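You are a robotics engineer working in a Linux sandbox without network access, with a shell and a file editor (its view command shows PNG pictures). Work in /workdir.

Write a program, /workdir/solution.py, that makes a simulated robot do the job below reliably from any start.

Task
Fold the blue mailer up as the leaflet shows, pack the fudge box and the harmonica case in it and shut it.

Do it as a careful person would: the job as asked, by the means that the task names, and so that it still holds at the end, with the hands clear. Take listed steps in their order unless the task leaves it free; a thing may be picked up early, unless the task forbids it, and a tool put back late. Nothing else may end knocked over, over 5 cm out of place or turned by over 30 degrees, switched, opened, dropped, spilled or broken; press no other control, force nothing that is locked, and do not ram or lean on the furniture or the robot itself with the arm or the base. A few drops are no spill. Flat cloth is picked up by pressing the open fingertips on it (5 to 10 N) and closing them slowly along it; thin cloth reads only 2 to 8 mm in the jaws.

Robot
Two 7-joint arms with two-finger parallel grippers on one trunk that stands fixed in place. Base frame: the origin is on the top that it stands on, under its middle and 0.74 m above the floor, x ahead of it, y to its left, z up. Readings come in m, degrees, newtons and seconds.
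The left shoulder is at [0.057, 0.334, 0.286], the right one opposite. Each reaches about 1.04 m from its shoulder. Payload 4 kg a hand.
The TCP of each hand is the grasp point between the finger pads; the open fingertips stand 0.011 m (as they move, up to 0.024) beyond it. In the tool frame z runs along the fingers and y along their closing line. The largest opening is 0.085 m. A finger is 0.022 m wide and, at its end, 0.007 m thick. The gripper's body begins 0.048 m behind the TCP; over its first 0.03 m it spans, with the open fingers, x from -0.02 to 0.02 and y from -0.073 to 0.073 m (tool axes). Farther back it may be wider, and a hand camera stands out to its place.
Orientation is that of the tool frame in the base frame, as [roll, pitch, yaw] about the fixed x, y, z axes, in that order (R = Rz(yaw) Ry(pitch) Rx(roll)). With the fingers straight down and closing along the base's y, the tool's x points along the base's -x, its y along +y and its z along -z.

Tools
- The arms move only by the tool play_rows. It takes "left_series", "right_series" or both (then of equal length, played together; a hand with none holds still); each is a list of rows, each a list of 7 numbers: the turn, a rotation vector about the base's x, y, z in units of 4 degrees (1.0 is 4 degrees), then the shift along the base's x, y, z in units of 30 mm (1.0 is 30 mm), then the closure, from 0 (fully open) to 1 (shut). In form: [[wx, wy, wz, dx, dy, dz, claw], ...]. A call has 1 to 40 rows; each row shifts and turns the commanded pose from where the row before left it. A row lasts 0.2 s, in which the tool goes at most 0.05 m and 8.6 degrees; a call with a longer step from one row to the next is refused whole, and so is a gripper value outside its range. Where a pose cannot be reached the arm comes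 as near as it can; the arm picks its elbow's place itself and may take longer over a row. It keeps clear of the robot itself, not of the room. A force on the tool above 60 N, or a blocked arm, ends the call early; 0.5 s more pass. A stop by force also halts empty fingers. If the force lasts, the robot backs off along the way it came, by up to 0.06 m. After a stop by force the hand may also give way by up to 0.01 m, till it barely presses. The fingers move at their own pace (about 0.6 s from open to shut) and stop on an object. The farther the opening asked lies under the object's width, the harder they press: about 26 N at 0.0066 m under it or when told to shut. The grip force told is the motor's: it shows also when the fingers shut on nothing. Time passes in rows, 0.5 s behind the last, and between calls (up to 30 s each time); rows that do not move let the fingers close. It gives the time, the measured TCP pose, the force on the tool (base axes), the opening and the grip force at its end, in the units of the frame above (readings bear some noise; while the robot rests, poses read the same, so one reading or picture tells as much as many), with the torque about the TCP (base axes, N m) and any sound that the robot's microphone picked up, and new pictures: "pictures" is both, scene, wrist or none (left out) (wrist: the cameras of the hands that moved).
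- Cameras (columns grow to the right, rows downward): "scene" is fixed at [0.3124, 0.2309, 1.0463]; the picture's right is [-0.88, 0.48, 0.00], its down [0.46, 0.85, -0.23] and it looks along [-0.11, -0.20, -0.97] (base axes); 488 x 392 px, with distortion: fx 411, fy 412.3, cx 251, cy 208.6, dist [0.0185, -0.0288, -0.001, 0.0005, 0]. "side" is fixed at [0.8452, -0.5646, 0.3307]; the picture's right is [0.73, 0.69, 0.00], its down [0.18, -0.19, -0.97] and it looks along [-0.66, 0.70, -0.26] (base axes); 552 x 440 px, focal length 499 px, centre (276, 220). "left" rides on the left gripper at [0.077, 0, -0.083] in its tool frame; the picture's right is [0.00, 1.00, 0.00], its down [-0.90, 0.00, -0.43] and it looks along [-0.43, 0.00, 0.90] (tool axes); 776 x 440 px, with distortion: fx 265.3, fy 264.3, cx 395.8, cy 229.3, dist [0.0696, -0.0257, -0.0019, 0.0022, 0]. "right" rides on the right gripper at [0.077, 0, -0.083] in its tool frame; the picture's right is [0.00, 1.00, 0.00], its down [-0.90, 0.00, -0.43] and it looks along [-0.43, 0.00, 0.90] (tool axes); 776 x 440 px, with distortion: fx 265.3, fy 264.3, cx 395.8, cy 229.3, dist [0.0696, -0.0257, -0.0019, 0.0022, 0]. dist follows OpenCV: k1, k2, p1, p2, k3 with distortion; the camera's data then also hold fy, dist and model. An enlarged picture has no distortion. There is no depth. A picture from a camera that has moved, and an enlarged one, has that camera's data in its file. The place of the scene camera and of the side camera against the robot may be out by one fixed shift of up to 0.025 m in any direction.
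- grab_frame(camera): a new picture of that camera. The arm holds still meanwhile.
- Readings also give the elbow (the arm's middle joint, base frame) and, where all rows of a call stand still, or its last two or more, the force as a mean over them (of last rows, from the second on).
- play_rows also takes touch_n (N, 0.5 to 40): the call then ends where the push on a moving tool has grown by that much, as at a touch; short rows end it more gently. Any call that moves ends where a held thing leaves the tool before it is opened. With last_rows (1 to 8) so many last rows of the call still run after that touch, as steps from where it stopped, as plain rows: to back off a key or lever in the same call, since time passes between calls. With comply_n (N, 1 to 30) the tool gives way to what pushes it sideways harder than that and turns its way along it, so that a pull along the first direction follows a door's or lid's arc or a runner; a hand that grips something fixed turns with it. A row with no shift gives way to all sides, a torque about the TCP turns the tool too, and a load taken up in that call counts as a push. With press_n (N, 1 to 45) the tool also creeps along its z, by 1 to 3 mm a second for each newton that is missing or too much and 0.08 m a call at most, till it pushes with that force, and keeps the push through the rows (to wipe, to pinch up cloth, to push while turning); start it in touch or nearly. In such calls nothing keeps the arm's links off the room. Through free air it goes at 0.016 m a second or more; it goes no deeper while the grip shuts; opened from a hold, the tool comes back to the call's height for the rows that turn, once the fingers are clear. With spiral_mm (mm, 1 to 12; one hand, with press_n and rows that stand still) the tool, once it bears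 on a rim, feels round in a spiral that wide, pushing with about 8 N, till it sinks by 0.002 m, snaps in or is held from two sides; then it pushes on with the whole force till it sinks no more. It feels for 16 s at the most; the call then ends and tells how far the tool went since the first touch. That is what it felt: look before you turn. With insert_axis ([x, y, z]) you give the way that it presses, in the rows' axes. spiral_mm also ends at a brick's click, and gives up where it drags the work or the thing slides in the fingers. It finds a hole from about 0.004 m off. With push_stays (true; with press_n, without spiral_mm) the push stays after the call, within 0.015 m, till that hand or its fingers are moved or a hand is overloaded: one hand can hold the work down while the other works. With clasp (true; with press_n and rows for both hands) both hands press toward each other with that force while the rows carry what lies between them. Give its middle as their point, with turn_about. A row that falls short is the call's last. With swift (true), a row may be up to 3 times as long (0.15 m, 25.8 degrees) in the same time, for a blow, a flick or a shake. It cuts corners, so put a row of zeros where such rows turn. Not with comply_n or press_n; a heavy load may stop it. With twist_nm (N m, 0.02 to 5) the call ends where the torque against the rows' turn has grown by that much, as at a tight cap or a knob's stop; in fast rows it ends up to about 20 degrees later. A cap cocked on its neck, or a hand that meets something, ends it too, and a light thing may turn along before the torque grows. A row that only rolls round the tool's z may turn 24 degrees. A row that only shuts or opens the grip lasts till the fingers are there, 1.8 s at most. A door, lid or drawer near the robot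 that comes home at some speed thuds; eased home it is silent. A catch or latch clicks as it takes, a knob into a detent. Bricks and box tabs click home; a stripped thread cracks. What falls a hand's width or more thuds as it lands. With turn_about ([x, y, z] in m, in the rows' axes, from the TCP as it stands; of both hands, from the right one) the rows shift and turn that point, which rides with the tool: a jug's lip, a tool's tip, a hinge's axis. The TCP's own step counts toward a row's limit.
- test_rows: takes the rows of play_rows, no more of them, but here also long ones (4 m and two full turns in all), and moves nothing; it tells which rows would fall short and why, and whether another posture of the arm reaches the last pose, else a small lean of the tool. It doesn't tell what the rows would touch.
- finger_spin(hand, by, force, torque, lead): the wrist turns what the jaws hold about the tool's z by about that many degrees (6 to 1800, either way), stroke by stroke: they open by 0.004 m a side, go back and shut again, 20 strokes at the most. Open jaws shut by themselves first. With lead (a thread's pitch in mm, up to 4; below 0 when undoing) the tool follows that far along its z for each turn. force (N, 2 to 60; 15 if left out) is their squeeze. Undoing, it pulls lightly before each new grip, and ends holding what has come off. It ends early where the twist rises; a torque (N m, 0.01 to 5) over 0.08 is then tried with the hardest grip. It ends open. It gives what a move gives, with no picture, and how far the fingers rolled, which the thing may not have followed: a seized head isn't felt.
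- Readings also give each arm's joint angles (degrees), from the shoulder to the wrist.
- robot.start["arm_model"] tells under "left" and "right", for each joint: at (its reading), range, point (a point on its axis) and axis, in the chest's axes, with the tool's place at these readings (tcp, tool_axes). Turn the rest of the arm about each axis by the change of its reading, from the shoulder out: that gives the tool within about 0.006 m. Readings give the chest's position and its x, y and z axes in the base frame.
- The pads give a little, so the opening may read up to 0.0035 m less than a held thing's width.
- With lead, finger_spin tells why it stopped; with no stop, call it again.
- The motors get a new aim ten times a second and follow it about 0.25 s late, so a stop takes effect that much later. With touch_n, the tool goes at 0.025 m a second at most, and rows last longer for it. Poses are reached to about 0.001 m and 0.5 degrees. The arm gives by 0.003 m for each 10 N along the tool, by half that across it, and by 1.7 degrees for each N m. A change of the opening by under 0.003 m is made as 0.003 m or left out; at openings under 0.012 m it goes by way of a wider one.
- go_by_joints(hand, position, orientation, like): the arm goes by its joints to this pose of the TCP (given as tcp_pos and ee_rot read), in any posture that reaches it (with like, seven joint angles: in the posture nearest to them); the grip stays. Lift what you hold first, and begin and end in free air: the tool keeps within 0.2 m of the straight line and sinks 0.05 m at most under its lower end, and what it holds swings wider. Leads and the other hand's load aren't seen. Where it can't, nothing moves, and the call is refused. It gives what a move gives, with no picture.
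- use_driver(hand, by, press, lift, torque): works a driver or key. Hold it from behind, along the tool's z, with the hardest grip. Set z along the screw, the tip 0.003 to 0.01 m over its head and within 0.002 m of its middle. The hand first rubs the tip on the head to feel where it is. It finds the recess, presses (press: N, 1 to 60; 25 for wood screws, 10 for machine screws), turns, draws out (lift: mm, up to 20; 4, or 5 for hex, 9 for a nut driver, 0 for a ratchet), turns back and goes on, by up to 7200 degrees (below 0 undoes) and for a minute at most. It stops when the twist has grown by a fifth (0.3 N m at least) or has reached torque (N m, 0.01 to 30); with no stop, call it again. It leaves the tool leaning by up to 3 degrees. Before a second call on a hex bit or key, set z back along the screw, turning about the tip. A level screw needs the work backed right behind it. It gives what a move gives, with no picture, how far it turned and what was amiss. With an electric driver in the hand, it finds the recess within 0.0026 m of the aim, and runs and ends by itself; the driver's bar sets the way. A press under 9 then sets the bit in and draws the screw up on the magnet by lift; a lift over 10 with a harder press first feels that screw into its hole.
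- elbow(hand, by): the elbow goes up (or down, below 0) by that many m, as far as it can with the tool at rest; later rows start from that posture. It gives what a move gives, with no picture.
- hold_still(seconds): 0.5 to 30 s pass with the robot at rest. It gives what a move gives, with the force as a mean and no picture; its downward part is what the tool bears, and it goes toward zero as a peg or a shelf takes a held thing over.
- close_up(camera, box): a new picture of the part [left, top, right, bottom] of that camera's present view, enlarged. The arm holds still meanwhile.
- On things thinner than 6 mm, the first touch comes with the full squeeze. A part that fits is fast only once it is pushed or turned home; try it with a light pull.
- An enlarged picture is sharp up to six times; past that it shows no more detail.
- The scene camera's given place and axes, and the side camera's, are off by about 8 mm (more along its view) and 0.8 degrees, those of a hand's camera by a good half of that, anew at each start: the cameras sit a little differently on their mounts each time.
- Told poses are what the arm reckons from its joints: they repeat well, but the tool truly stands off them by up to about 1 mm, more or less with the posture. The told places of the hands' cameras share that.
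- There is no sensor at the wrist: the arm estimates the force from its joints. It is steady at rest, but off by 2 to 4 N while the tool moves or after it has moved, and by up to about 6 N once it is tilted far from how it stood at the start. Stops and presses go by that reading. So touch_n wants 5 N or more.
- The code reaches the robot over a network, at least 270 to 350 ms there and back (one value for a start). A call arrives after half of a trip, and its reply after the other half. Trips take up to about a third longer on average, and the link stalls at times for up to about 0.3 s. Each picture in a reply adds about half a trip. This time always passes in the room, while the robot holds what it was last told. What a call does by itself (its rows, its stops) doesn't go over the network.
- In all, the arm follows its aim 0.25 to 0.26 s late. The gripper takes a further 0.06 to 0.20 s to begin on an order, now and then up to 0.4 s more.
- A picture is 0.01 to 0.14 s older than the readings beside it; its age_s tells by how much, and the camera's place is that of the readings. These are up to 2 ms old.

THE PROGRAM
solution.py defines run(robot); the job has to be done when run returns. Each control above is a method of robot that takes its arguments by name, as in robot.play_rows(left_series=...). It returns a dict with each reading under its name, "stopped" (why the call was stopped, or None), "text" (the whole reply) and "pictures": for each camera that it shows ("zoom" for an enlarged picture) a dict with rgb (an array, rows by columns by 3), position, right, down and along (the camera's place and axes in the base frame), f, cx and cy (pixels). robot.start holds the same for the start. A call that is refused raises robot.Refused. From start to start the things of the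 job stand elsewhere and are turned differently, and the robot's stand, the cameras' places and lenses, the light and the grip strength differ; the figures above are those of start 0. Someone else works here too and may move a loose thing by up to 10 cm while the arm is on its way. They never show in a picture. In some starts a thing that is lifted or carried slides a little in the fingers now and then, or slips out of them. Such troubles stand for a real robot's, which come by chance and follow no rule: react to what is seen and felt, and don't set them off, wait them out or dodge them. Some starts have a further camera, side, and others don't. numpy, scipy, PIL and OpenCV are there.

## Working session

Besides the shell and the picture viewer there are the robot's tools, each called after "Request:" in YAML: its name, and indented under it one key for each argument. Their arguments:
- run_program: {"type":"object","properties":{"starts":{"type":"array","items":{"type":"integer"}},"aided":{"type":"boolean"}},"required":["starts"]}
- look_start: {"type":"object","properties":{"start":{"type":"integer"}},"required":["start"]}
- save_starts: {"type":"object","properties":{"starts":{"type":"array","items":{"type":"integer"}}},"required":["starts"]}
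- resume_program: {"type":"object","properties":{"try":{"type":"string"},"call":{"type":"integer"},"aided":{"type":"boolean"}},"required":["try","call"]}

Start 0 reads:
time: 0.0
left_tcp_pos: [0.5173, 0.2895, 0.2952]
left_ee_rot: [180.0, 0.0, 180.0]
left_ft_force: [0.0, 0.0, 0.0]
left_ft_torque: [0.0, 0.0, 0.0]
left_opening: 0.085
left_grasp_force: 0.1
left_joint angles: [-33.4, 37.6, -70.7, 80.6, 35.2, 86.0, 144.4]
left_elbow: [0.265, 0.4771, 0.6231]
right_tcp_pos: [0.4276, -0.1695, 0.2594]
right_ee_rot: [-180.0, 0.0, -180.0]
right_ft_force: [0.0, 0.0, 0.0]
right_ft_torque: [0.0, 0.0, 0.0]
right_opening: 0.085
right_grasp_force: 0.0
right_joint angles: [-8.8, 20.9, -44.1, 96.5, 15.4, 68.9, 141.0]
right_elbow: [0.2031, -0.36, 0.6802]
chest position: [0.0001, -0.0001, 0.2858]
chest axes: [[1.0, 0.0, 0.0], [0.0, 1.0, 0.0], [0.0, 0.0, 1.0]]
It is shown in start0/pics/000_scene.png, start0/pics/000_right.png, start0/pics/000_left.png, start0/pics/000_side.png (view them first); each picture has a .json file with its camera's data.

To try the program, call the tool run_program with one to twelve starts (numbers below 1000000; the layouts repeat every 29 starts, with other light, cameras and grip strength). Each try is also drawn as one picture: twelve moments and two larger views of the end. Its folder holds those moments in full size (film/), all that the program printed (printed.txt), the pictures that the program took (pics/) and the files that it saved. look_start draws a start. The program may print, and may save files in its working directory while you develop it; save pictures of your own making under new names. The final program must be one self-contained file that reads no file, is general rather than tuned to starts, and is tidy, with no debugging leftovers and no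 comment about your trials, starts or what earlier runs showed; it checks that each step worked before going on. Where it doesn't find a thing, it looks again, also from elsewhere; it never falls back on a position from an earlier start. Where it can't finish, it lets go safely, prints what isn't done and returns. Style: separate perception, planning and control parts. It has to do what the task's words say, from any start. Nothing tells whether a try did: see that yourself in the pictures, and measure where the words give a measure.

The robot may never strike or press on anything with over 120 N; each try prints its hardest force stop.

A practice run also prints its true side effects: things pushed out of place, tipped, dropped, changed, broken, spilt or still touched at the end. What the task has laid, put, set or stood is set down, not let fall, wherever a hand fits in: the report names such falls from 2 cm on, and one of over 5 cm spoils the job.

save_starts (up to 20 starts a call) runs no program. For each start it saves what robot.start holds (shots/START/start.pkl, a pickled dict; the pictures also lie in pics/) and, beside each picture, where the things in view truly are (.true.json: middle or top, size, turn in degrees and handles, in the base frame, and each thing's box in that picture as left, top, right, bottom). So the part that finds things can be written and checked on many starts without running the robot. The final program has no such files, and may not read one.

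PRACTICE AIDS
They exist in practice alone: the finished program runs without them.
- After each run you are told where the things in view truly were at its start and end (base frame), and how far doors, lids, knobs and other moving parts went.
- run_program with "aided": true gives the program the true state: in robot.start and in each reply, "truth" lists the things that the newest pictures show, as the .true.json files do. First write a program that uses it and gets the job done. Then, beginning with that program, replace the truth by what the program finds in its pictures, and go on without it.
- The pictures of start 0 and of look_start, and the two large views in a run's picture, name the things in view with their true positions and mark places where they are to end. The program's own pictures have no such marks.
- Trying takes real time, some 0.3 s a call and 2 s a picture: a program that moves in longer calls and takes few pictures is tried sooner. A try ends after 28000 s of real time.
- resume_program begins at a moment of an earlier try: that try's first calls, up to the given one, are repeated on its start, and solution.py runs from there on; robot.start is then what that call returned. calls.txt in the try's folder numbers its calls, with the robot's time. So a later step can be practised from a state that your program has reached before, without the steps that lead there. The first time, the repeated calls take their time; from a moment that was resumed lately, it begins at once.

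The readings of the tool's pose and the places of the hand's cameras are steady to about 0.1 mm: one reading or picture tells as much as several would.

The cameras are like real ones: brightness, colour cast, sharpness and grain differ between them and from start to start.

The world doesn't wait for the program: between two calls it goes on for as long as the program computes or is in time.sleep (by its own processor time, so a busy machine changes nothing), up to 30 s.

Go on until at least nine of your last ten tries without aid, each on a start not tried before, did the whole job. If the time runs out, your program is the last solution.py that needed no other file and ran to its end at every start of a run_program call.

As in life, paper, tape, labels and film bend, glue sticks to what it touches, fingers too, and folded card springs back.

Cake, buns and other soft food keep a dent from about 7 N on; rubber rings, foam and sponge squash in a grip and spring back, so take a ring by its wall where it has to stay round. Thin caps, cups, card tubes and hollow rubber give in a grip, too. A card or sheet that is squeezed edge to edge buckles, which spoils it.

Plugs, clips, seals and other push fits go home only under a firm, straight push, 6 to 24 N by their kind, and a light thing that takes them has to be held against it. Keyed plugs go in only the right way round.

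```bash
cd /workdir; ls -laR . | head -100; nproc; free -g
```

```text
.:
total 16
drwxr-xr-x  4 agent agent 4096 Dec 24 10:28 .
drwxr-xr-x 22 root  root  4096 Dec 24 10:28 ..
drwxr-xr-x  2 agent agent 4096 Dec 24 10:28 pics
drwxr-xr-x  3 agent agent 4096 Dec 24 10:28 start0

./pics:
total 8
drwxr-xr-x 2 agent agent 4096 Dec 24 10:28 .
drwxr-xr-x 4 agent agent 4096 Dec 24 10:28 ..

./start0:
total 12
drwxr-xr-x 3 agent agent 4096 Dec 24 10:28 .
drwxr-xr-x 4 agent agent 4096 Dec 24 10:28 ..
drwxr-xr-x 2 agent agent 4096 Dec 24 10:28 pics

./start0/pics:
total 1556
drwxr-xr-x 2 agent agent   4096 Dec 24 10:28 .
drwxr-xr-x 3 agent agent   4096 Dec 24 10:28 ..
-rw-r--r-- 1 agent agent    275 Jan  1  1970 000_left.json
-rw-r--r-- 1 agent agent 474847 Jan  1  1970 000_left.png
-rw-r--r-- 1 agent agent    277 Jan  1  1970 000_right.json
-rw-r--r-- 1 agent agent 393389 Jan  1  1970 000_right.png
-rw-r--r-- 1 agent agent    275 Jan  1  1970 000_scene.json
-rw-r--r-- 1 agent agent 282376 Jan  1  1970 000_scene.png
-rw-r--r-- 1 agent agent    198 Jan  1  1970 000_side.json
-rw-r--r-- 1 agent agent 410199 Jan  1  1970 000_side.png
2
               total        used        free      shared  buff/cache   available
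Mem:               3           0           3           0           0           3
Swap:              0           0           0
```

View /workdir/start0/pics/000_scene.png

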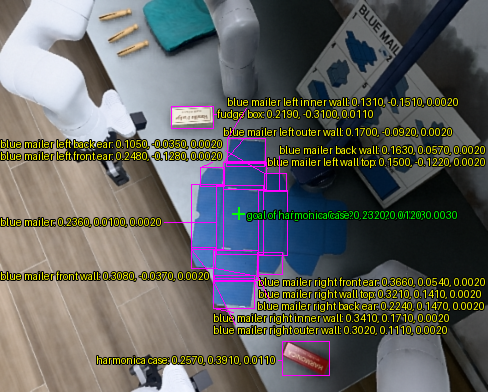

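View /workdir/start0/pics/000_right.png

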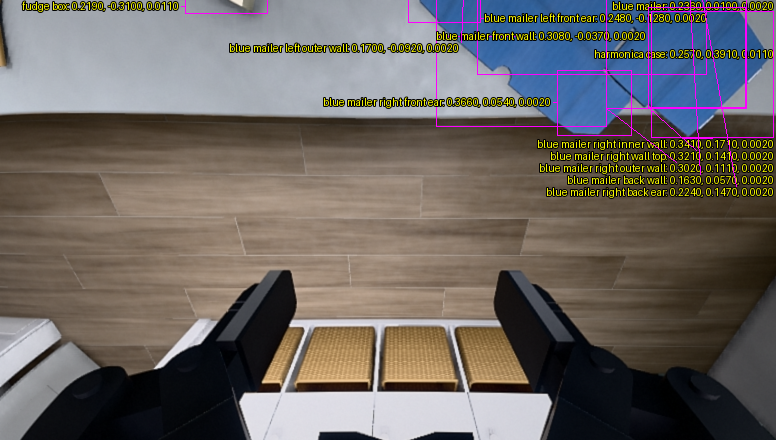

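View /workdir/start0/pics/000_left.png

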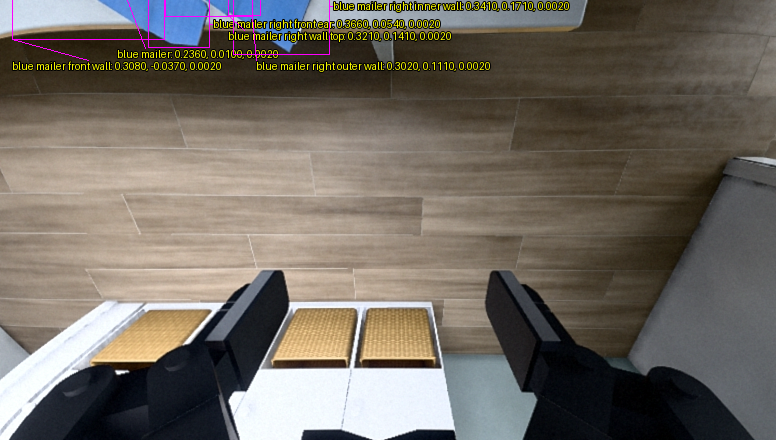

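View /workdir/start0/pics/000_side.png

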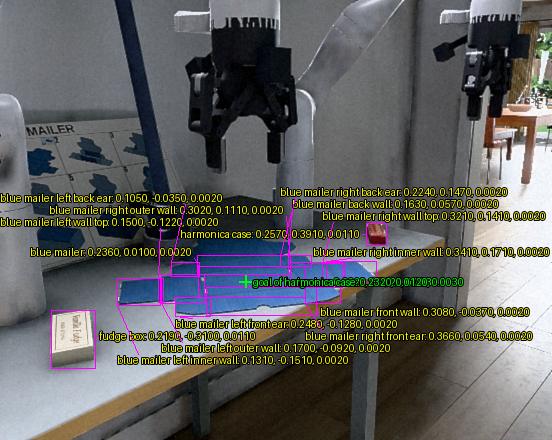

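Request:
save_starts:
  starts: [0,1,2,3,4,5,6,7,8,9,10,11,12,13,14,15,16,17,18,19]

```text
shots/0: start.pkl, pics/000_scene.true.json, pics/000_right.true.json, pics/000_left.true.json, pics/000_side.true.json
shots/1: start.pkl, pics/000_scene.true.json, pics/000_right.true.json, pics/000_left.true.json, pics/000_side.true.json
shots/2: start.pkl, pics/000_scene.true.json, pics/000_right.true.json, pics/000_left.true.json, pics/000_side.true.json
shots/3: start.pkl, pics/000_scene.true.json, pics/000_right.true.json, pics/000_left.true.json, pics/000_side.true.json
shots/4: start.pkl, pics/000_scene.true.json, pics/000_right.true.json, pics/000_left.true.json, pics/000_side.true.json
shots/5: start.pkl, pics/000_scene.true.json, pics/000_right.true.json, pics/000_left.true.json, pics/000_side.true.json
shots/6: start.pkl, pics/000_scene.true.json, pics/000_right.true.json, pics/000_left.true.json, pics/000_side.true.json
shots/7: start.pkl, pics/000_scene.true.json, pics/000_right.true.json, pics/000_left.true.json, pics/000_side.true.json
shots/8: start.pkl, pics/000_scene.true.json, pics/000_right.true.json, pics/000_left.true.json, pics/000_side.true.json
shots/9: start.pkl, pics/000_scene.true.json, pics/000_right.true.json, pics/000_left.true.json, pics/000_side.true.json
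shots/10: start.pkl, pics/000_scene.true.json, pics/000_right.true.json, pics/000_left.true.json, pics/000_side.true.json
shots/11: start.pkl, pics/000_scene.true.json, pics/000_right.true.json, pics/000_left.true.json, pics/000_side.true.json
shots/12: start.pkl, pics/000_scene.true.json, pics/000_right.true.json, pics/000_left.true.json, pics/000_side.true.json
shots/13: start.pkl, pics/000_scene.true.json, pics/000_right.true.json, pics/000_left.true.json, pics/000_side.true.json
shots/14: start.pkl, pics/000_scene.true.json, pics/000_right.true.json, pics/000_left.true.json, pics/000_side.true.json
shots/15: start.pkl, pics/000_scene.true.json, pics/000_right.true.json, pics/000_left.true.json, pics/000_side.true.json
shots/16: start.pkl, pics/000_scene.true.json, pics/000_right.true.json, pics/000_left.true.json, pics/000_side.true.json
shots/17: start.pkl, pics/000_scene.true.json, pics/000_right.true.json, pics/000_left.true.json, pics/000_side.true.json
shots/18: start.pkl, pics/000_scene.true.json, pics/000_right.true.json, pics/000_left.true.json, pics/000_side.true.json
shots/19: start.pkl, pics/000_scene.true.json, pics/000_right.true.json, pics/000_left.true.json, pics/000_side.true.json
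```

```bash
cd /workdir; cat start0/pics/*.json; python3 -c "import numpy, scipy, cv2, PIL, sys; print(sys.version, numpy.__version__, scipy.__version__, cv2.__version__)"; pip list 2>/dev/null
```

```text
{"position": [0.441, 0.2891, 0.3778], "right": [0.0007, 1.0, -0.0009], "down": [0.9025, -0.0002, 0.4307], "along": [0.4307, -0.0011, -0.9025], "f": 265.3, "cx": 395.8, "cy": 229.3, "fy": 264.3, "dist": [0.0696, -0.0257, -0.0019, 0.0022, 0], "model": "radial", "age_s": 0.024}{"position": [0.3505, -0.1694, 0.3426], "right": [0.0007, 1.0, -0.0005], "down": [0.9025, -0.0004, 0.4308], "along": [0.4308, -0.0008, -0.9025], "f": 265.3, "cx": 395.8, "cy": 229.3, "fy": 264.3, "dist": [0.0696, -0.0257, -0.0019, 0.0022, 0], "model": "radial", "age_s": 0.029}{"position": [0.3124, 0.2309, 1.0463], "right": [-0.8788, 0.4771, 0.0], "down": [0.4642, 0.855, -0.2313], "along": [-0.1104, -0.2033, -0.9729], "f": 411.0, "cx": 251.0, "cy": 208.6, "fy": 412.3, "dist": [0.0185, -0.0288, -0.001, 0.0005, 0], "model": "radial", "age_s": 0.111}{"position": [0.8452, -0.5646, 0.3307], "right": [0.7266, 0.6871, 0.0], "down": [0.1793, -0.1895, -0.9654], "along": [-0.6633, 0.7014, -0.2609], "f": 499.0, "cx": 276.0, "cy": 220.0, "age_s": 0.103}3.13.15 (main, Aug  5 2026, 12:25:43) [GCC 15.3.0] 2.3.5 1.16.1 4.12.0
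```

Request:
save_starts:
  starts: [20,21,22,23,24,25,26,27,28,29,30,31]

```text
shots/20: start.pkl, pics/000_scene.true.json, pics/000_right.true.json, pics/000_left.true.json, pics/000_side.true.json
shots/21: start.pkl, pics/000_scene.true.json, pics/000_right.true.json, pics/000_left.true.json, pics/000_side.true.json
shots/22: start.pkl, pics/000_scene.true.json, pics/000_right.true.json, pics/000_left.true.json, pics/000_side.true.json
shots/23: start.pkl, pics/000_scene.true.json, pics/000_right.true.json, pics/000_left.true.json, pics/000_side.true.json
shots/24: start.pkl, pics/000_scene.true.json, pics/000_right.true.json, pics/000_left.true.json, pics/000_side.true.json
shots/25: start.pkl, pics/000_scene.true.json, pics/000_right.true.json, pics/000_left.true.json, pics/000_side.true.json
shots/26: start.pkl, pics/000_scene.true.json, pics/000_right.true.json, pics/000_left.true.json, pics/000_side.true.json
shots/27: start.pkl, pics/000_scene.true.json, pics/000_right.true.json, pics/000_left.true.json, pics/000_side.true.json
shots/28: start.pkl, pics/000_scene.true.json, pics/000_right.true.json, pics/000_left.true.json, pics/000_side.true.json
shots/29: start.pkl, pics/000_scene.true.json, pics/000_right.true.json, pics/000_left.true.json, pics/000_side.true.json
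shots/30: start.pkl, pics/000_scene.true.json, pics/000_right.true.json, pics/000_left.true.json, pics/000_side.true.json
shots/31: start.pkl, pics/000_scene.true.json, pics/000_right.true.json, pics/000_left.true.json, pics/000_side.true.json
```

```bash
cd /workdir; ls -la shots/0 shots/0/pics; cat shots/0/pics/000_scene.true.json; python3 -c "
import pickle
d=pickle.load(open('shots/0/start.pkl','rb'))
for k,v in d.items():
    if k=='pictures':
        for c,p in v.items(): print(c,{a:(b.shape if hasattr(b,'shape') and b.size>10 else b) for a,b in p.items()})
    else: print(k,':',v)
"
```

```text
shots/0:
total 3292
drwxr-xr-x  3 agent agent    4096 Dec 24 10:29 .
drwxr-xr-x 34 agent agent    4096 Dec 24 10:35 ..
drwxr-xr-x  2 agent agent    4096 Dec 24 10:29 pics
-rw-r--r--  1 agent agent 3356490 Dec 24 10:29 start.pkl

shots/0/pics:
total 1556
drwxr-xr-x 2 agent agent   4096 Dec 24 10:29 .
drwxr-xr-x 3 agent agent   4096 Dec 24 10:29 ..
-rw-r--r-- 1 agent agent    275 Jan  1  1970 000_left.json
-rw-r--r-- 1 agent agent 494690 Jan  1  1970 000_left.png
-rw-r--r-- 1 agent agent   3212 Jan  1  1970 000_left.true.json
-rw-r--r-- 1 agent agent    277 Jan  1  1970 000_right.json
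-rw-r--r-- 1 agent agent 383361 Jan  1  1970 000_right.png
-rw-r--r-- 1 agent agent   3382 Jan  1  1970 000_right.true.json
-rw-r--r-- 1 agent agent    275 Jan  1  1970 000_scene.json
-rw-r--r-- 1 agent agent 259908 Jan  1  1970 000_scene.png
-rw-r--r-- 1 agent agent   3479 Jan  1  1970 000_scene.true.json
-rw-r--r-- 1 agent agent    198 Jan  1  1970 000_side.json
-rw-r--r-- 1 agent agent 406312 Jan  1  1970 000_side.png
-rw-r--r-- 1 agent agent   3477 Jan  1  1970 000_side.true.json
{"time_s": 0.0, "things": [{"name": "blue mailer", "centre": [0.236, 0.01, 0.002], "size": [0.176, 0.108, 0.003], "yaw": 57.0, "tilt": 0, "foot_top_z": [0.0, 0.003], "box": [216, 185, 263, 254]}, {"name": "fudge box", "centre": [0.219, -0.31, 0.011], "size": [0.115, 0.05, 0.021], "yaw": -24.0, "tilt": 0, "foot_top_z": [0.0, 0.021], "box": [171, 106, 213, 128]}, {"name": "blue mailer inside", "top": [0.232, 0.012, 0.003], "size": [0.132, 0.081], "yaw": 57.0}, {"name": "harmonica case", "centre": [0.257, 0.391, 0.011], "size": [0.11, 0.036, 0.021], "yaw": -53.0, "tilt": 0, "foot_top_z": [0.0, 0.021], "box": [282, 341, 329, 375]}, {"name": "blue mailer front wall", "centre": [0.308, -0.037, 0.002], "moves": "turns", "axis": [-0.55, -0.84, 0.0], "pivot": [0.281, -0.02, 0.002], "now": 0.0, "shut_open": [90.0, 0.0], "box": [191, 184, 223, 249]}, {"name": "blue mailer left front ear", "centre": [0.248, -0.128, 0.002], "handles": [[0.234, -0.141, 0.002]], "moves": "turns", "axis": [-0.84, 0.55, 0.0], "pivot": [0.262, -0.109, 0.002], "now": -0.0, "shut_open": [90.0, 0.0], "box": [200, 167, 224, 186]}, {"name": "blue mailer right front ear", "centre": [0.366, 0.054, 0.002], "handles": [[0.373, 0.072, 0.002]], "moves": "turns", "axis": [0.84, -0.55, 0.0], "pivot": [0.355, 0.033, 0.002], "now": -0.0, "shut_open":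 [90.0, 0.0], "box": [191, 247, 215, 268]}, {"name": "blue mailer right inner wall", "centre": [0.341, 0.171, 0.002], "handles": [[0.354, 0.191, 0.002]], "moves": "turns", "axis": [0.84, -0.55, 0.0], "pivot": [0.323, 0.144, 0.002], "now": 0.0, "shut_open": [90.0, 0.0], "box": [213, 278, 254, 308]}, {"name": "blue mailer left outer wall", "centre": [0.17, -0.092, 0.002], "moves": "turns", "axis": [-0.84, 0.55, 0.0], "pivot": [0.188, -0.064, 0.002], "now": -0.0, "shut_open": [90.0, 0.0], "box": [223, 162, 266, 189]}, {"name": "blue mailer left wall top", "centre": [0.15, -0.122, 0.002], "moves": "turns", "axis": [-0.84, 0.55, 0.0], "pivot": [0.152, -0.119, 0.002], "now": 0.0, "shut_open": [90.0, 0.0], "box": [226, 161, 264, 166]}, {"name": "blue mailer right wall top", "centre": [0.321, 0.141, 0.002], "moves": "turns", "axis": [0.84, -0.55, 0.0], "pivot": [0.32, 0.138, 0.002], "now": 0.0, "shut_open": [90.0, 0.0], "box": [214, 275, 254, 281]}, {"name": "blue mailer left inner wall", "centre": [0.131, -0.151, 0.002], "handles": [[0.118, -0.171, 0.002]], "moves": "turns", "axis": [-0.84, 0.55, 0.0], "pivot": [0.148, -0.124, 0.002], "now": 0.0, "shut_open": [90.0, 0.0], "box": [227, 138, 265, 163]}, {"name": "blue mailer right outer wall", "centre": [0.302, 0.111, 0.002], "moves": "turns", "axis": [0.84, -0.55, 0.0], "pivot": [0.284, 0.084, 0.002], "now": -0.0, "shut_open": [90.0, 0.0], "box": [213, 250, 258, 280]}, {"name": "blue mailer back wall", "centre": [0.163, 0.057, 0.002], "moves": "turns", "axis": [0.55, 0.84, 0.0], "pivot": [0.191, 0.039, 0.002], "now": -0.0, "shut_open": [90.0, 0.0], "box": [258, 190, 287, 255]}, {"name": "blue mailer left back ear", "centre": [0.105, -0.035, 0.002], "handles": [[0.098, -0.052, 0.002]], "moves": "turns", "axis": [-0.84, 0.55, 0.0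], "pivot": [0.116, -0.014, 0.002], "now": 0.0, "shut_open": [90.0, 0.0], "box": [264, 173, 286, 191]}, {"name": "blue mailer right back ear", "centre": [0.224, 0.147, 0.002], "handles": [[0.237, 0.16, 0.002]], "moves": "turns", "axis": [0.84, -0.55, 0.0], "pivot": [0.209, 0.129, 0.002], "now": 0.0, "shut_open": [90.0, 0.0], "box": [257, 252, 282, 274]}]}stopped : None
text : time: 0.0
left_tcp_pos: [0.5173, 0.2895, 0.2952]
left_ee_rot: [180.0, 0.0, 180.0]
left_ft_force: [0.0, 0.0, 0.0]
left_ft_torque: [0.0, 0.0, 0.0]
left_opening: 0.085
left_grasp_force: 0.1
left_joint angles: [-33.4, 37.6, -70.7, 80.6, 35.2, 86.0, 144.4]
left_elbow: [0.265, 0.4771, 0.6231]
right_tcp_pos: [0.4276, -0.1695, 0.2594]
right_ee_rot: [-180.0, 0.0, -180.0]
right_ft_force: [0.0, 0.0, 0.0]
right_ft_torque: [0.0, 0.0, 0.0]
right_opening: 0.085
right_grasp_force: 0.0
right_joint angles: [-8.8, 20.9, -44.1, 96.5, 15.4, 68.9, 141.0]
right_elbow: [0.2031, -0.36, 0.6802]
chest position: [0.0001, -0.0001, 0.2858]
chest axes: [[1.0, 0.0, 0.0], [0.0, 1.0, 0.0], [0.0, 0.0, 1.0]]
time : 0.0
left_tcp_pos : [0.5173, 0.2895, 0.2952]
left_ee_rot : [180.0, 0.0, 180.0]
left_ft_force : [0.0, 0.0, 0.0]
left_ft_torque : [0.0, 0.0, 0.0]
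left_opening : 0.085
left_grasp_force : 0.1
left_joint angles : [-33.4, 37.6, -70.7, 80.6, 35.2, 86.0, 144.4]
left_elbow : [0.265, 0.4771, 0.6231]
right_tcp_pos : [0.4276, -0.1695, 0.2594]
right_ee_rot : [-180.0, 0.0, -180.0]
right_ft_force : [0.0, 0.0, 0.0]
right_ft_torque : [0.0, 0.0, 0.0]
right_opening : 0.085
right_grasp_force : 0.0
right_joint angles : [-8.8, 20.9, -44.1, 96.5, 15.4, 68.9, 141.0]
right_elbow : [0.2031, -0.36, 0.6802]
chest position : [0.0001, -0.0001, 0.2858]
chest axes : [[1.0, 0.0, 0.0], [0.0, 1.0, 0.0], [0.0, 0.0, 1.0]]
scene {'position': array([0.3124, 0.2309, 1.0463]), 'right': array([-0.8788,  0.4771,  0.    ]), 'down': array([ 0.4642,  0.855 , -0.2313]), 'along': array([-0.1104, -0.2033, -0.9729]), 'f': 411.0, 'cx': 251.0, 'cy': 208.6, 'fy': 412.3, 'dist': array([ 0.0185, -0.0288, -0.001 ,  0.0005,  0.    ]), 'model': 'radial', 'age_s': 0.111, 'rgb': (392, 488, 3)}
right {'position': array([ 0.3505, -0.1694,  0.3426]), 'right': array([ 7.e-04,  1.e+00, -5.e-04]), 'down': array([ 9.025e-01, -4.000e-04,  4.308e-01]), 'along': array([ 4.308e-01, -8.000e-04, -9.025e-01]), 'f': 265.3, 'cx': 395.8, 'cy': 229.3, 'fy': 264.3, 'dist': array([ 0.0696, -0.0257, -0.0019,  0.0022,  0.    ]), 'model': 'radial', 'age_s': 0.029, 'rgb': (440, 776, 3)}
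left {'position': array([0.441 , 0.2891, 0.3778]), 'right': array([ 7.e-04,  1.e+00, -9.e-04]), 'down': array([ 9.025e-01, -2.000e-04,  4.307e-01]), 'along': array([ 0.4307, -0.0011, -0.9025]), 'f': 265.3, 'cx': 395.8, 'cy': 229.3, 'fy': 264.3, 'dist': array([ 0.0696, -0.0257, -0.0019,  0.0022,  0.    ]), 'model': 'radial', 'age_s': 0.024, 'rgb': (440, 776, 3)}
side {'position': array([ 0.8452, -0.5646,  0.3307]), 'right': array([0.7266, 0.6871, 0.    ]), 'down': array([ 0.1793, -0.1895, -0.9654]), 'along': array([-0.6633,  0.7014, -0.2609]), 'f': 499.0, 'cx': 276.0, 'cy': 220.0, 'age_s': 0.103, 'rgb': (440, 552, 3)}
arm_model : {'left': {'at': [-33.37, 37.6, -70.66, 80.58, 35.24, 86.0, 144.44], 'range': [[-175.0, 175.0], [-126.0, 126.0], [-175.0, 175.0], [2.0, 145.0], [-175.0, 175.0], [-117.0, 117.0], [-175.0, 175.0]], 'point': [[0.06, 0.33, -0.1283], [0.057, 0.3345, 0.0], [0.1607, 0.4104, 0.1667], [0.2651, 0.4766, 0.3371], [0.4315, 0.3513, 0.3262], [0.5173, 0.2897, 0.3188], [0.5172, 0.2895, 0.1514]], 'axis': [[0.0, 0.0, -1.0], [-0.55, 0.8352, 0.0], [0.5096, 0.3356, 0.7923], [0.4422, 0.6877, -0.5757], [0.8116, -0.5801, -0.0696], [0.5815, 0.8135, -0.0002], [0.0, -0.0003, -1.0]], 'slides': [False, False, False, False, False, False, False], 'tcp': [0.5172, 0.2895, 0.0093], 'tool_axes': [[-1.0, 0.0, 0.0], [0.0, 1.0, -0.0003], [0.0, -0.0003, -1.0]]}, 'right': {'at': [-8.85, 20.9, -44.12, 96.47, 15.45, 68.92, 140.98], 'range': [[-175.0, 175.0], [-126.0, 126.0], [-175.0, 175.0], [2.0, 145.0], [-175.0, 175.0], [-117.0, 117.0], [-175.0, 175.0]], 'point': [[0.06, -0.33, -0.1283], [0.0592, -0.3353, 0.0], [0.1324, -0.3532, 0.1966], [0.2031, -0.3595, 0.3947], [0.3509, -0.232, 0.3213], [0.4276, -0.1696, 0.2832], [0.4275, -0.1695, 0.1157]], 'axis': [[0.0, 0.0, 1.0], [0.1538, 0.9881, 0.0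], [-0.3525, 0.0549, -0.9342], [-0.5323, 0.8093, 0.2484], [-0.7251, -0.5872, 0.3597], [-0.6294, 0.7771, -0.0001], [-0.0001, 0.0001, 1.0]], 'slides': [False, False, False, False, False, False, False], 'tcp': [0.4275, -0.1695, -0.0263], 'tool_axes': [[-1.0, 0.0002, -0.0001], [0.0002, 1.0, -0.0001], [0.0001, -0.0001, -1.0]]}}
```

```bash
cd /workdir; mkdir -p v; cat > montage.py <<'E'
import sys
from PIL import Image, ImageDraw
def montage(files, out, cols=4, scale=1.0, labels=None):
    ims=[Image.open(f).convert('RGB') if isinstance(f,str) else f for f in files]
    w=max(i.width for i in ims); h=max(i.height for i in ims)
    w=int(w*scale);h=int(h*scale)
    rows=(len(ims)+cols-1)//cols
    M=Image.new('RGB',(w*cols,h*rows))
    for k,i in enumerate(ims):
        i=i.resize((int(i.width*scale),int(i.height*scale)),Image.LANCZOS)
        d=ImageDraw.Draw(i); d.text((3,3),labels[k] if labels else (files[k][-28:] if isinstance(files[k],str) else str(k)),fill=(255,255,0))
        M.paste(i,((k%cols)*w,(k//cols)*h))
    M.save(out)
if __name__=='__main__':
    montage(sys.argv[4:],sys.argv[1],int(sys.argv[2]),float(sys.argv[3]))
E
python3 montage.py v/a.png 4 1 $(for i in $(seq 0 11); do echo shots/$i/pics/000_scene.png; done)
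python3 montage.py v/b.png 4 1 $(for i in $(seq 12 23); do echo shots/$i/pics/000_scene.png; done)
python3 montage.py v/c.png 4 1 $(for i in $(seq 24 31); do echo shots/$i/pics/000_scene.png; done)
python3 - <<'E'
import json,pickle
for i in range(32):
    t=json.load(open(f'shots/{i}/pics/000_scene.true.json'))['things']
    d=pickle.load(open(f'shots/{i}/start.pkl','rb'))
    s=f'{i:2d} '
    for x in t:
        if 'moves' not in x and 'inside' not in x['name']: s+=f"{x['name'][:14]} {x['centre']} {x['size']} {x['yaw']} | "
    print(s, list(d['pictures']))
E
```

```text
 0 blue mailer [0.236, 0.01, 0.002] [0.176, 0.108, 0.003] 57.0 | fudge box [0.219, -0.31, 0.011] [0.115, 0.05, 0.021] -24.0 | harmonica case [0.257, 0.391, 0.011] [0.11, 0.036, 0.021] -53.0 |  ['scene', 'right', 'left', 'side']
 1 blue mailer [0.2, 0.124, 0.002] [0.176, 0.108, 0.003] 95.0 | fudge box [0.138, -0.212, 0.011] [0.115, 0.05, 0.021] -21.0 | harmonica case [0.255, 0.435, 0.011] [0.11, 0.036, 0.021] 45.0 |  ['scene', 'right', 'left', 'side']
 2 blue mailer [0.226, 0.034, 0.002] [0.176, 0.108, 0.003] 107.0 | fudge box [0.174, -0.298, 0.011] [0.115, 0.05, 0.021] -90.0 | harmonica case [0.246, 0.406, 0.011] [0.11, 0.036, 0.021] -93.0 |  ['scene', 'right', 'left', 'side']
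 3 blue mailer [0.205, -0.025, 0.002] [0.176, 0.108, 0.003] 116.0 | fudge box [0.17, -0.403, 0.011] [0.115, 0.05, 0.021] -115.0 | harmonica case [0.196, 0.25, 0.011] [0.11, 0.036, 0.021] -13.0 |  ['scene', 'right', 'left', 'side']
 4 blue mailer [0.162, 0.117, 0.002] [0.176, 0.108, 0.003] 116.0 | fudge box [0.123, -0.216, 0.011] [0.115, 0.05, 0.021] -155.0 | harmonica case [0.204, 0.455, 0.011] [0.11, 0.036, 0.021] -137.0 |  ['scene', 'right', 'left', 'side']
 5 blue mailer [0.211, -0.019, 0.002] [0.176, 0.108, 0.003] 114.0 | fudge box [0.257, -0.307, 0.011] [0.115, 0.05, 0.021] 29.0 | harmonica case [0.288, 0.268, 0.011] [0.11, 0.036, 0.021] 4.0 |  ['scene', 'right', 'left', 'side']
 6 blue mailer [0.166, 0.154, 0.002] [0.176, 0.108, 0.003] 88.0 | fudge box [0.069, -0.172, 0.011] [0.115, 0.05, 0.021] -34.0 | harmonica case [0.257, 0.479, 0.011] [0.11, 0.036, 0.021] 123.0 |  ['scene', 'right', 'left', 'side']
 7 blue mailer [0.237, 0.097, 0.002] [0.176, 0.108, 0.003] 119.0 | fudge box [0.227, -0.32, 0.011] [0.115, 0.05, 0.021] 112.0 | harmonica case [0.208, 0.441, 0.011] [0.11, 0.036, 0.021] -16.0 |  ['scene', 'right', 'left', 'side']
 8 blue mailer [0.26, 0.055, 0.002] [0.176, 0.108, 0.003] 119.0 | fudge box [0.211, -0.35, 0.011] [0.115, 0.05, 0.021] -89.0 | harmonica case [0.283, 0.412, 0.011] [0.11, 0.036, 0.021] 75.0 |  ['scene', 'right', 'left', 'side']
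 9 blue mailer [0.223, 0.097, 0.002] [0.176, 0.108, 0.003] 97.0 | fudge box [0.072, -0.207, 0.011] [0.115, 0.05, 0.021] -32.0 | harmonica case [0.255, 0.404, 0.011] [0.11, 0.036, 0.021] 96.0 |  ['scene', 'right', 'left', 'side']
10 blue mailer [0.257, 0.104, 0.002] [0.176, 0.108, 0.003] 83.0 | fudge box [0.096, -0.209, 0.011] [0.115, 0.05, 0.021] 55.0 | harmonica case [0.18, 0.355, 0.011] [0.11, 0.036, 0.021] 180.0 |  ['scene', 'right', 'left', 'side']
11 blue mailer [0.164, 0.186, 0.002] [0.176, 0.108, 0.003] 82.0 | fudge box [0.012, -0.136, 0.011] [0.115, 0.05, 0.021] 157.0 | harmonica case [0.202, 0.479, 0.011] [0.11, 0.036, 0.021] -42.0 |  ['scene', 'right', 'left', 'side']
12 blue mailer [0.217, -0.021, 0.002] [0.176, 0.108, 0.003] 88.0 | fudge box [0.185, -0.355, 0.011] [0.115, 0.05, 0.021] 39.0 | harmonica case [0.286, 0.326, 0.011] [0.11, 0.036, 0.021] 147.0 |  ['scene', 'right', 'left', 'side']
13 blue mailer [0.177, 0.138, 0.002] [0.176, 0.108, 0.003] 81.0 | fudge box [0.066, -0.151, 0.011] [0.115, 0.05, 0.021] -65.0 | harmonica case [0.21, 0.475, 0.011] [0.11, 0.036, 0.021] 119.0 |  ['scene', 'right', 'left', 'side']
14 blue mailer [0.26, -0.041, 0.002] [0.176, 0.108, 0.003] 75.0 | fudge box [0.268, -0.342, 0.011] [0.115, 0.05, 0.021] -63.0 | harmonica case [0.229, 0.325, 0.011] [0.11, 0.036, 0.021] 113.0 |  ['scene', 'right', 'left', 'side']
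15 blue mailer [0.167, -0.111, 0.002] [0.176, 0.108, 0.003] 81.0 | fudge box [0.181, -0.385, 0.011] [0.115, 0.05, 0.021] -15.0 | harmonica case [0.008, 0.172, 0.011] [0.11, 0.036, 0.021] 94.0 | peg [0.226, -0.69, 0.008] [0.098, 0.015, 0.015] 178.0 |  ['scene', 'right', 'left', 'side']
16 blue mailer [0.155, 0.077, 0.002] [0.176, 0.108, 0.003] 102.0 | fudge box [0.198, -0.301, 0.011] [0.115, 0.05, 0.021] -93.0 | harmonica case [0.219, 0.339, 0.011] [0.11, 0.036, 0.021] -155.0 |  ['scene', 'right', 'left', 'side']
17 blue mailer [0.214, -0.032, 0.002] [0.176, 0.108, 0.003] 101.0 | fudge box [0.225, -0.379, 0.011] [0.115, 0.05, 0.021] -129.0 | harmonica case [0.254, 0.284, 0.011] [0.11, 0.036, 0.021] -138.0 |  ['scene', 'right', 'left', 'side']
18 blue mailer [0.207, 0.123, 0.002] [0.176, 0.108, 0.003] 93.0 | fudge box [0.04, -0.151, 0.011] [0.115, 0.05, 0.021] -2.0 | harmonica case [0.22, 0.429, 0.011] [0.11, 0.036, 0.021] 171.0 |  ['scene', 'right', 'left', 'side']
19 blue mailer [0.242, 0.064, 0.002] [0.176, 0.108, 0.003] 95.0 | fudge box [0.004, -0.212, 0.011] [0.115, 0.05, 0.021] 74.0 | harmonica case [0.236, 0.364, 0.011] [0.11, 0.036, 0.021] 4.0 |  ['scene', 'right', 'left', 'side']
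20 blue mailer [0.24, -0.023, 0.002] [0.176, 0.108, 0.003] 116.0 | fudge box [0.219, -0.389, 0.011] [0.115, 0.05, 0.021] 14.0 | harmonica case [0.191, 0.364, 0.011] [0.11, 0.036, 0.021] 167.0 |  ['scene', 'right', 'left', 'side']
21 blue mailer [0.109, 0.151, 0.002] [0.176, 0.108, 0.003] 88.0 | fudge box [0.102, -0.195, 0.011] [0.115, 0.05, 0.021] 158.0 | harmonica case [0.004, 0.445, 0.011] [0.11, 0.036, 0.021] -157.0 |  ['scene', 'right', 'left', 'side']
22 blue mailer [0.262, -0.09, 0.002] [0.176, 0.108, 0.003] 105.0 | fudge box [0.247, -0.449, 0.011] [0.115, 0.05, 0.021] 115.0 | harmonica case [0.114, 0.152, 0.011] [0.11, 0.036, 0.021] -84.0 | peg [0.326, -0.69, 0.008] [0.098, 0.015, 0.015] 178.0 |  ['scene', 'right', 'left', 'side']
23 blue mailer [0.239, 0.071, 0.002] [0.176, 0.108, 0.003] 63.0 | fudge box [0.18, -0.206, 0.011] [0.115, 0.05, 0.021] 165.0 | harmonica case [0.285, 0.414, 0.011] [0.11, 0.036, 0.021] 97.0 |  ['scene', 'right', 'left', 'side']
24 blue mailer [0.218, -0.027, 0.002] [0.176, 0.108, 0.003] 125.0 | fudge box [0.258, -0.375, 0.011] [0.115, 0.05, 0.021] -7.0 | harmonica case [0.317, 0.238, 0.011] [0.11, 0.036, 0.021] -92.0 |  ['scene', 'right', 'left', 'side']
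25 blue mailer [0.21, -0.049, 0.002] [0.176, 0.108, 0.003] 82.0 | fudge box [0.206, -0.41, 0.011] [0.115, 0.05, 0.021] -134.0 | harmonica case [0.08, 0.219, 0.011] [0.11, 0.036, 0.021] 40.0 | peg [0.276, -0.64, 0.008] [0.098, 0.015, 0.015] 178.0 | peg [0.281, -0.7, 0.008] [0.098, 0.015, 0.015] -175.0 |  ['scene', 'right', 'left', 'side']
26 blue mailer [0.213, -0.065, 0.002] [0.176, 0.108, 0.003] 96.0 | fudge box [0.195, -0.4, 0.011] [0.115, 0.05, 0.021] 70.0 | harmonica case [0.257, 0.363, 0.011] [0.11, 0.036, 0.021] -174.0 |  ['scene', 'right', 'left', 'side']
27 blue mailer [0.239, 0.013, 0.002] [0.176, 0.108, 0.003] 128.0 | fudge box [0.271, -0.32, 0.011] [0.115, 0.05, 0.021] 84.0 | harmonica case [0.277, 0.397, 0.011] [0.11, 0.036, 0.021] 91.0 |  ['scene', 'right', 'left', 'side']
28 blue mailer [0.238, 0.068, 0.002] [0.176, 0.108, 0.003] 70.0 | fudge box [0.256, -0.297, 0.011] [0.115, 0.05, 0.021] 102.0 | harmonica case [0.165, 0.432, 0.011] [0.11, 0.036, 0.021] 134.0 |  ['scene', 'right', 'left', 'side']
29 blue mailer [0.236, 0.01, 0.002] [0.176, 0.108, 0.003] 57.0 | fudge box [0.219, -0.31, 0.011] [0.115, 0.05, 0.021] -24.0 | harmonica case [0.257, 0.391, 0.011] [0.11, 0.036, 0.021] -53.0 |  ['scene', 'right', 'left', 'side']
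30 blue mailer [0.2, 0.124, 0.002] [0.176, 0.108, 0.003] 95.0 | fudge box [0.138, -0.212, 0.011] [0.115, 0.05, 0.021] -21.0 | harmonica case [0.255, 0.435, 0.011] [0.11, 0.036, 0.021] 45.0 |  ['scene', 'right', 'left', 'side']
31 blue mailer [0.226, 0.034, 0.002] [0.176, 0.108, 0.003] 107.0 | fudge box [0.174, -0.298, 0.011] [0.115, 0.05, 0.021] -90.0 | harmonica case [0.246, 0.406, 0.011] [0.11, 0.036, 0.021] -93.0 |  ['scene', 'right', 'left', 'side']
```

View /workdir/v/a.png

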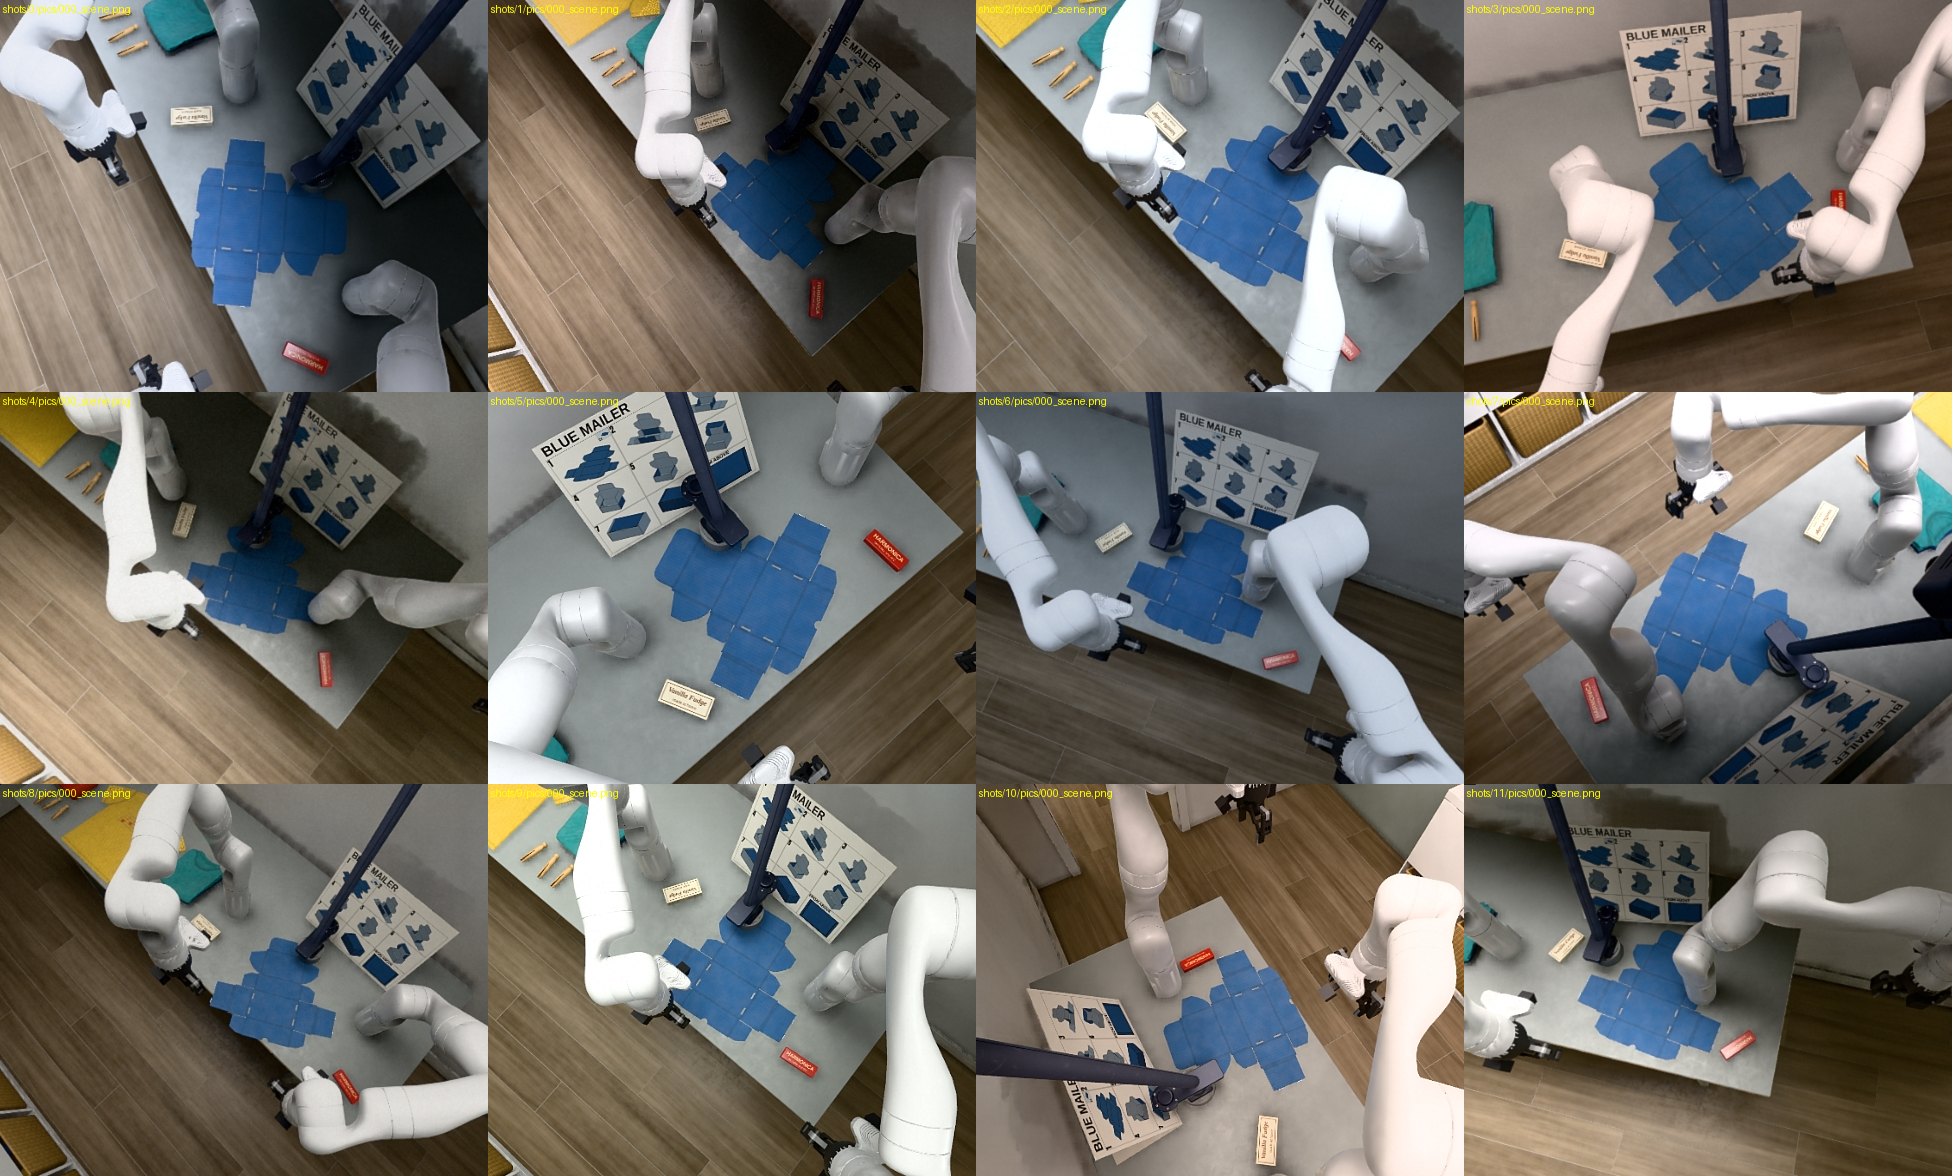

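View /workdir/v/b.png

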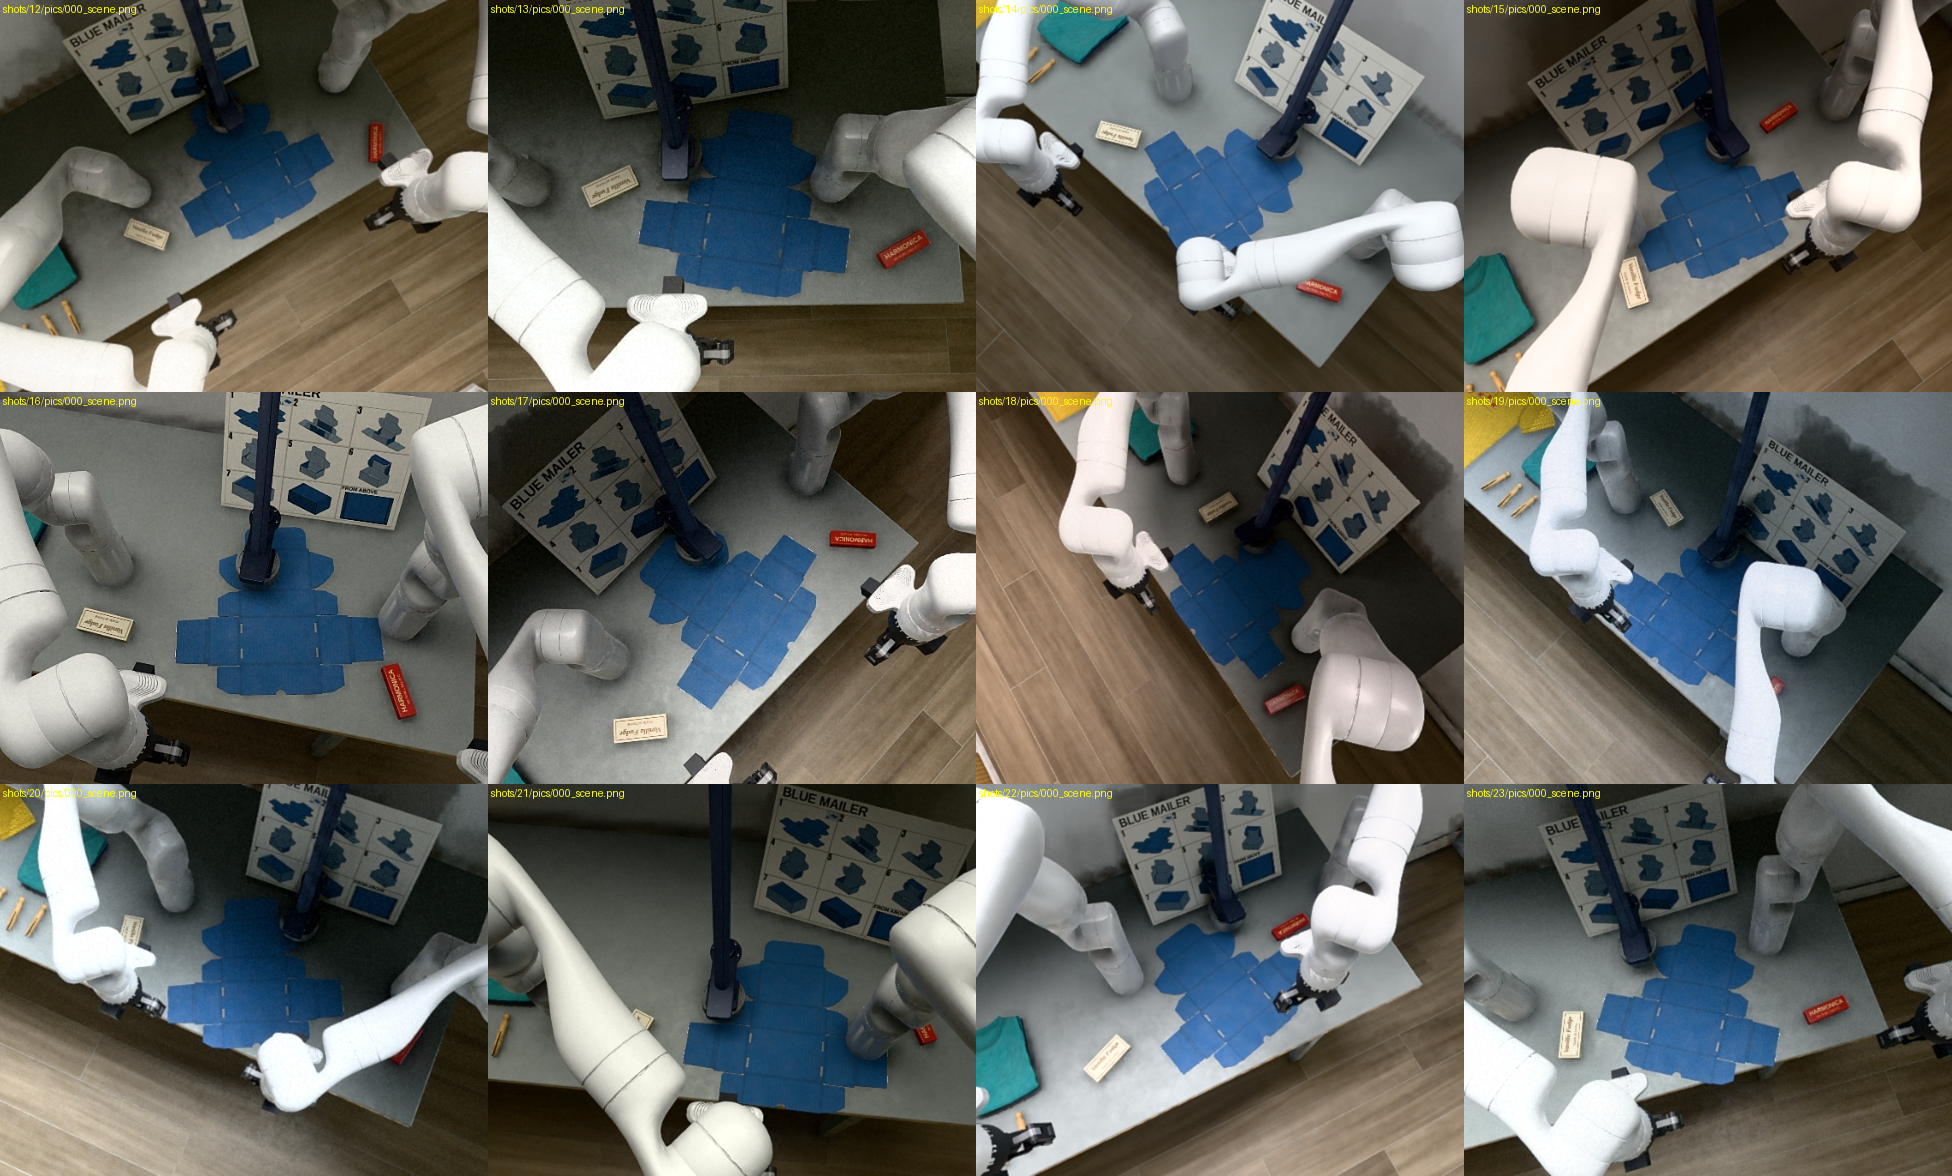

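```bash
cd /workdir; python3 montage.py v/d.png 4 0.9 $(for i in $(seq 0 11); do echo shots/$i/pics/000_side.png; done)
```

```text
(no output)
```

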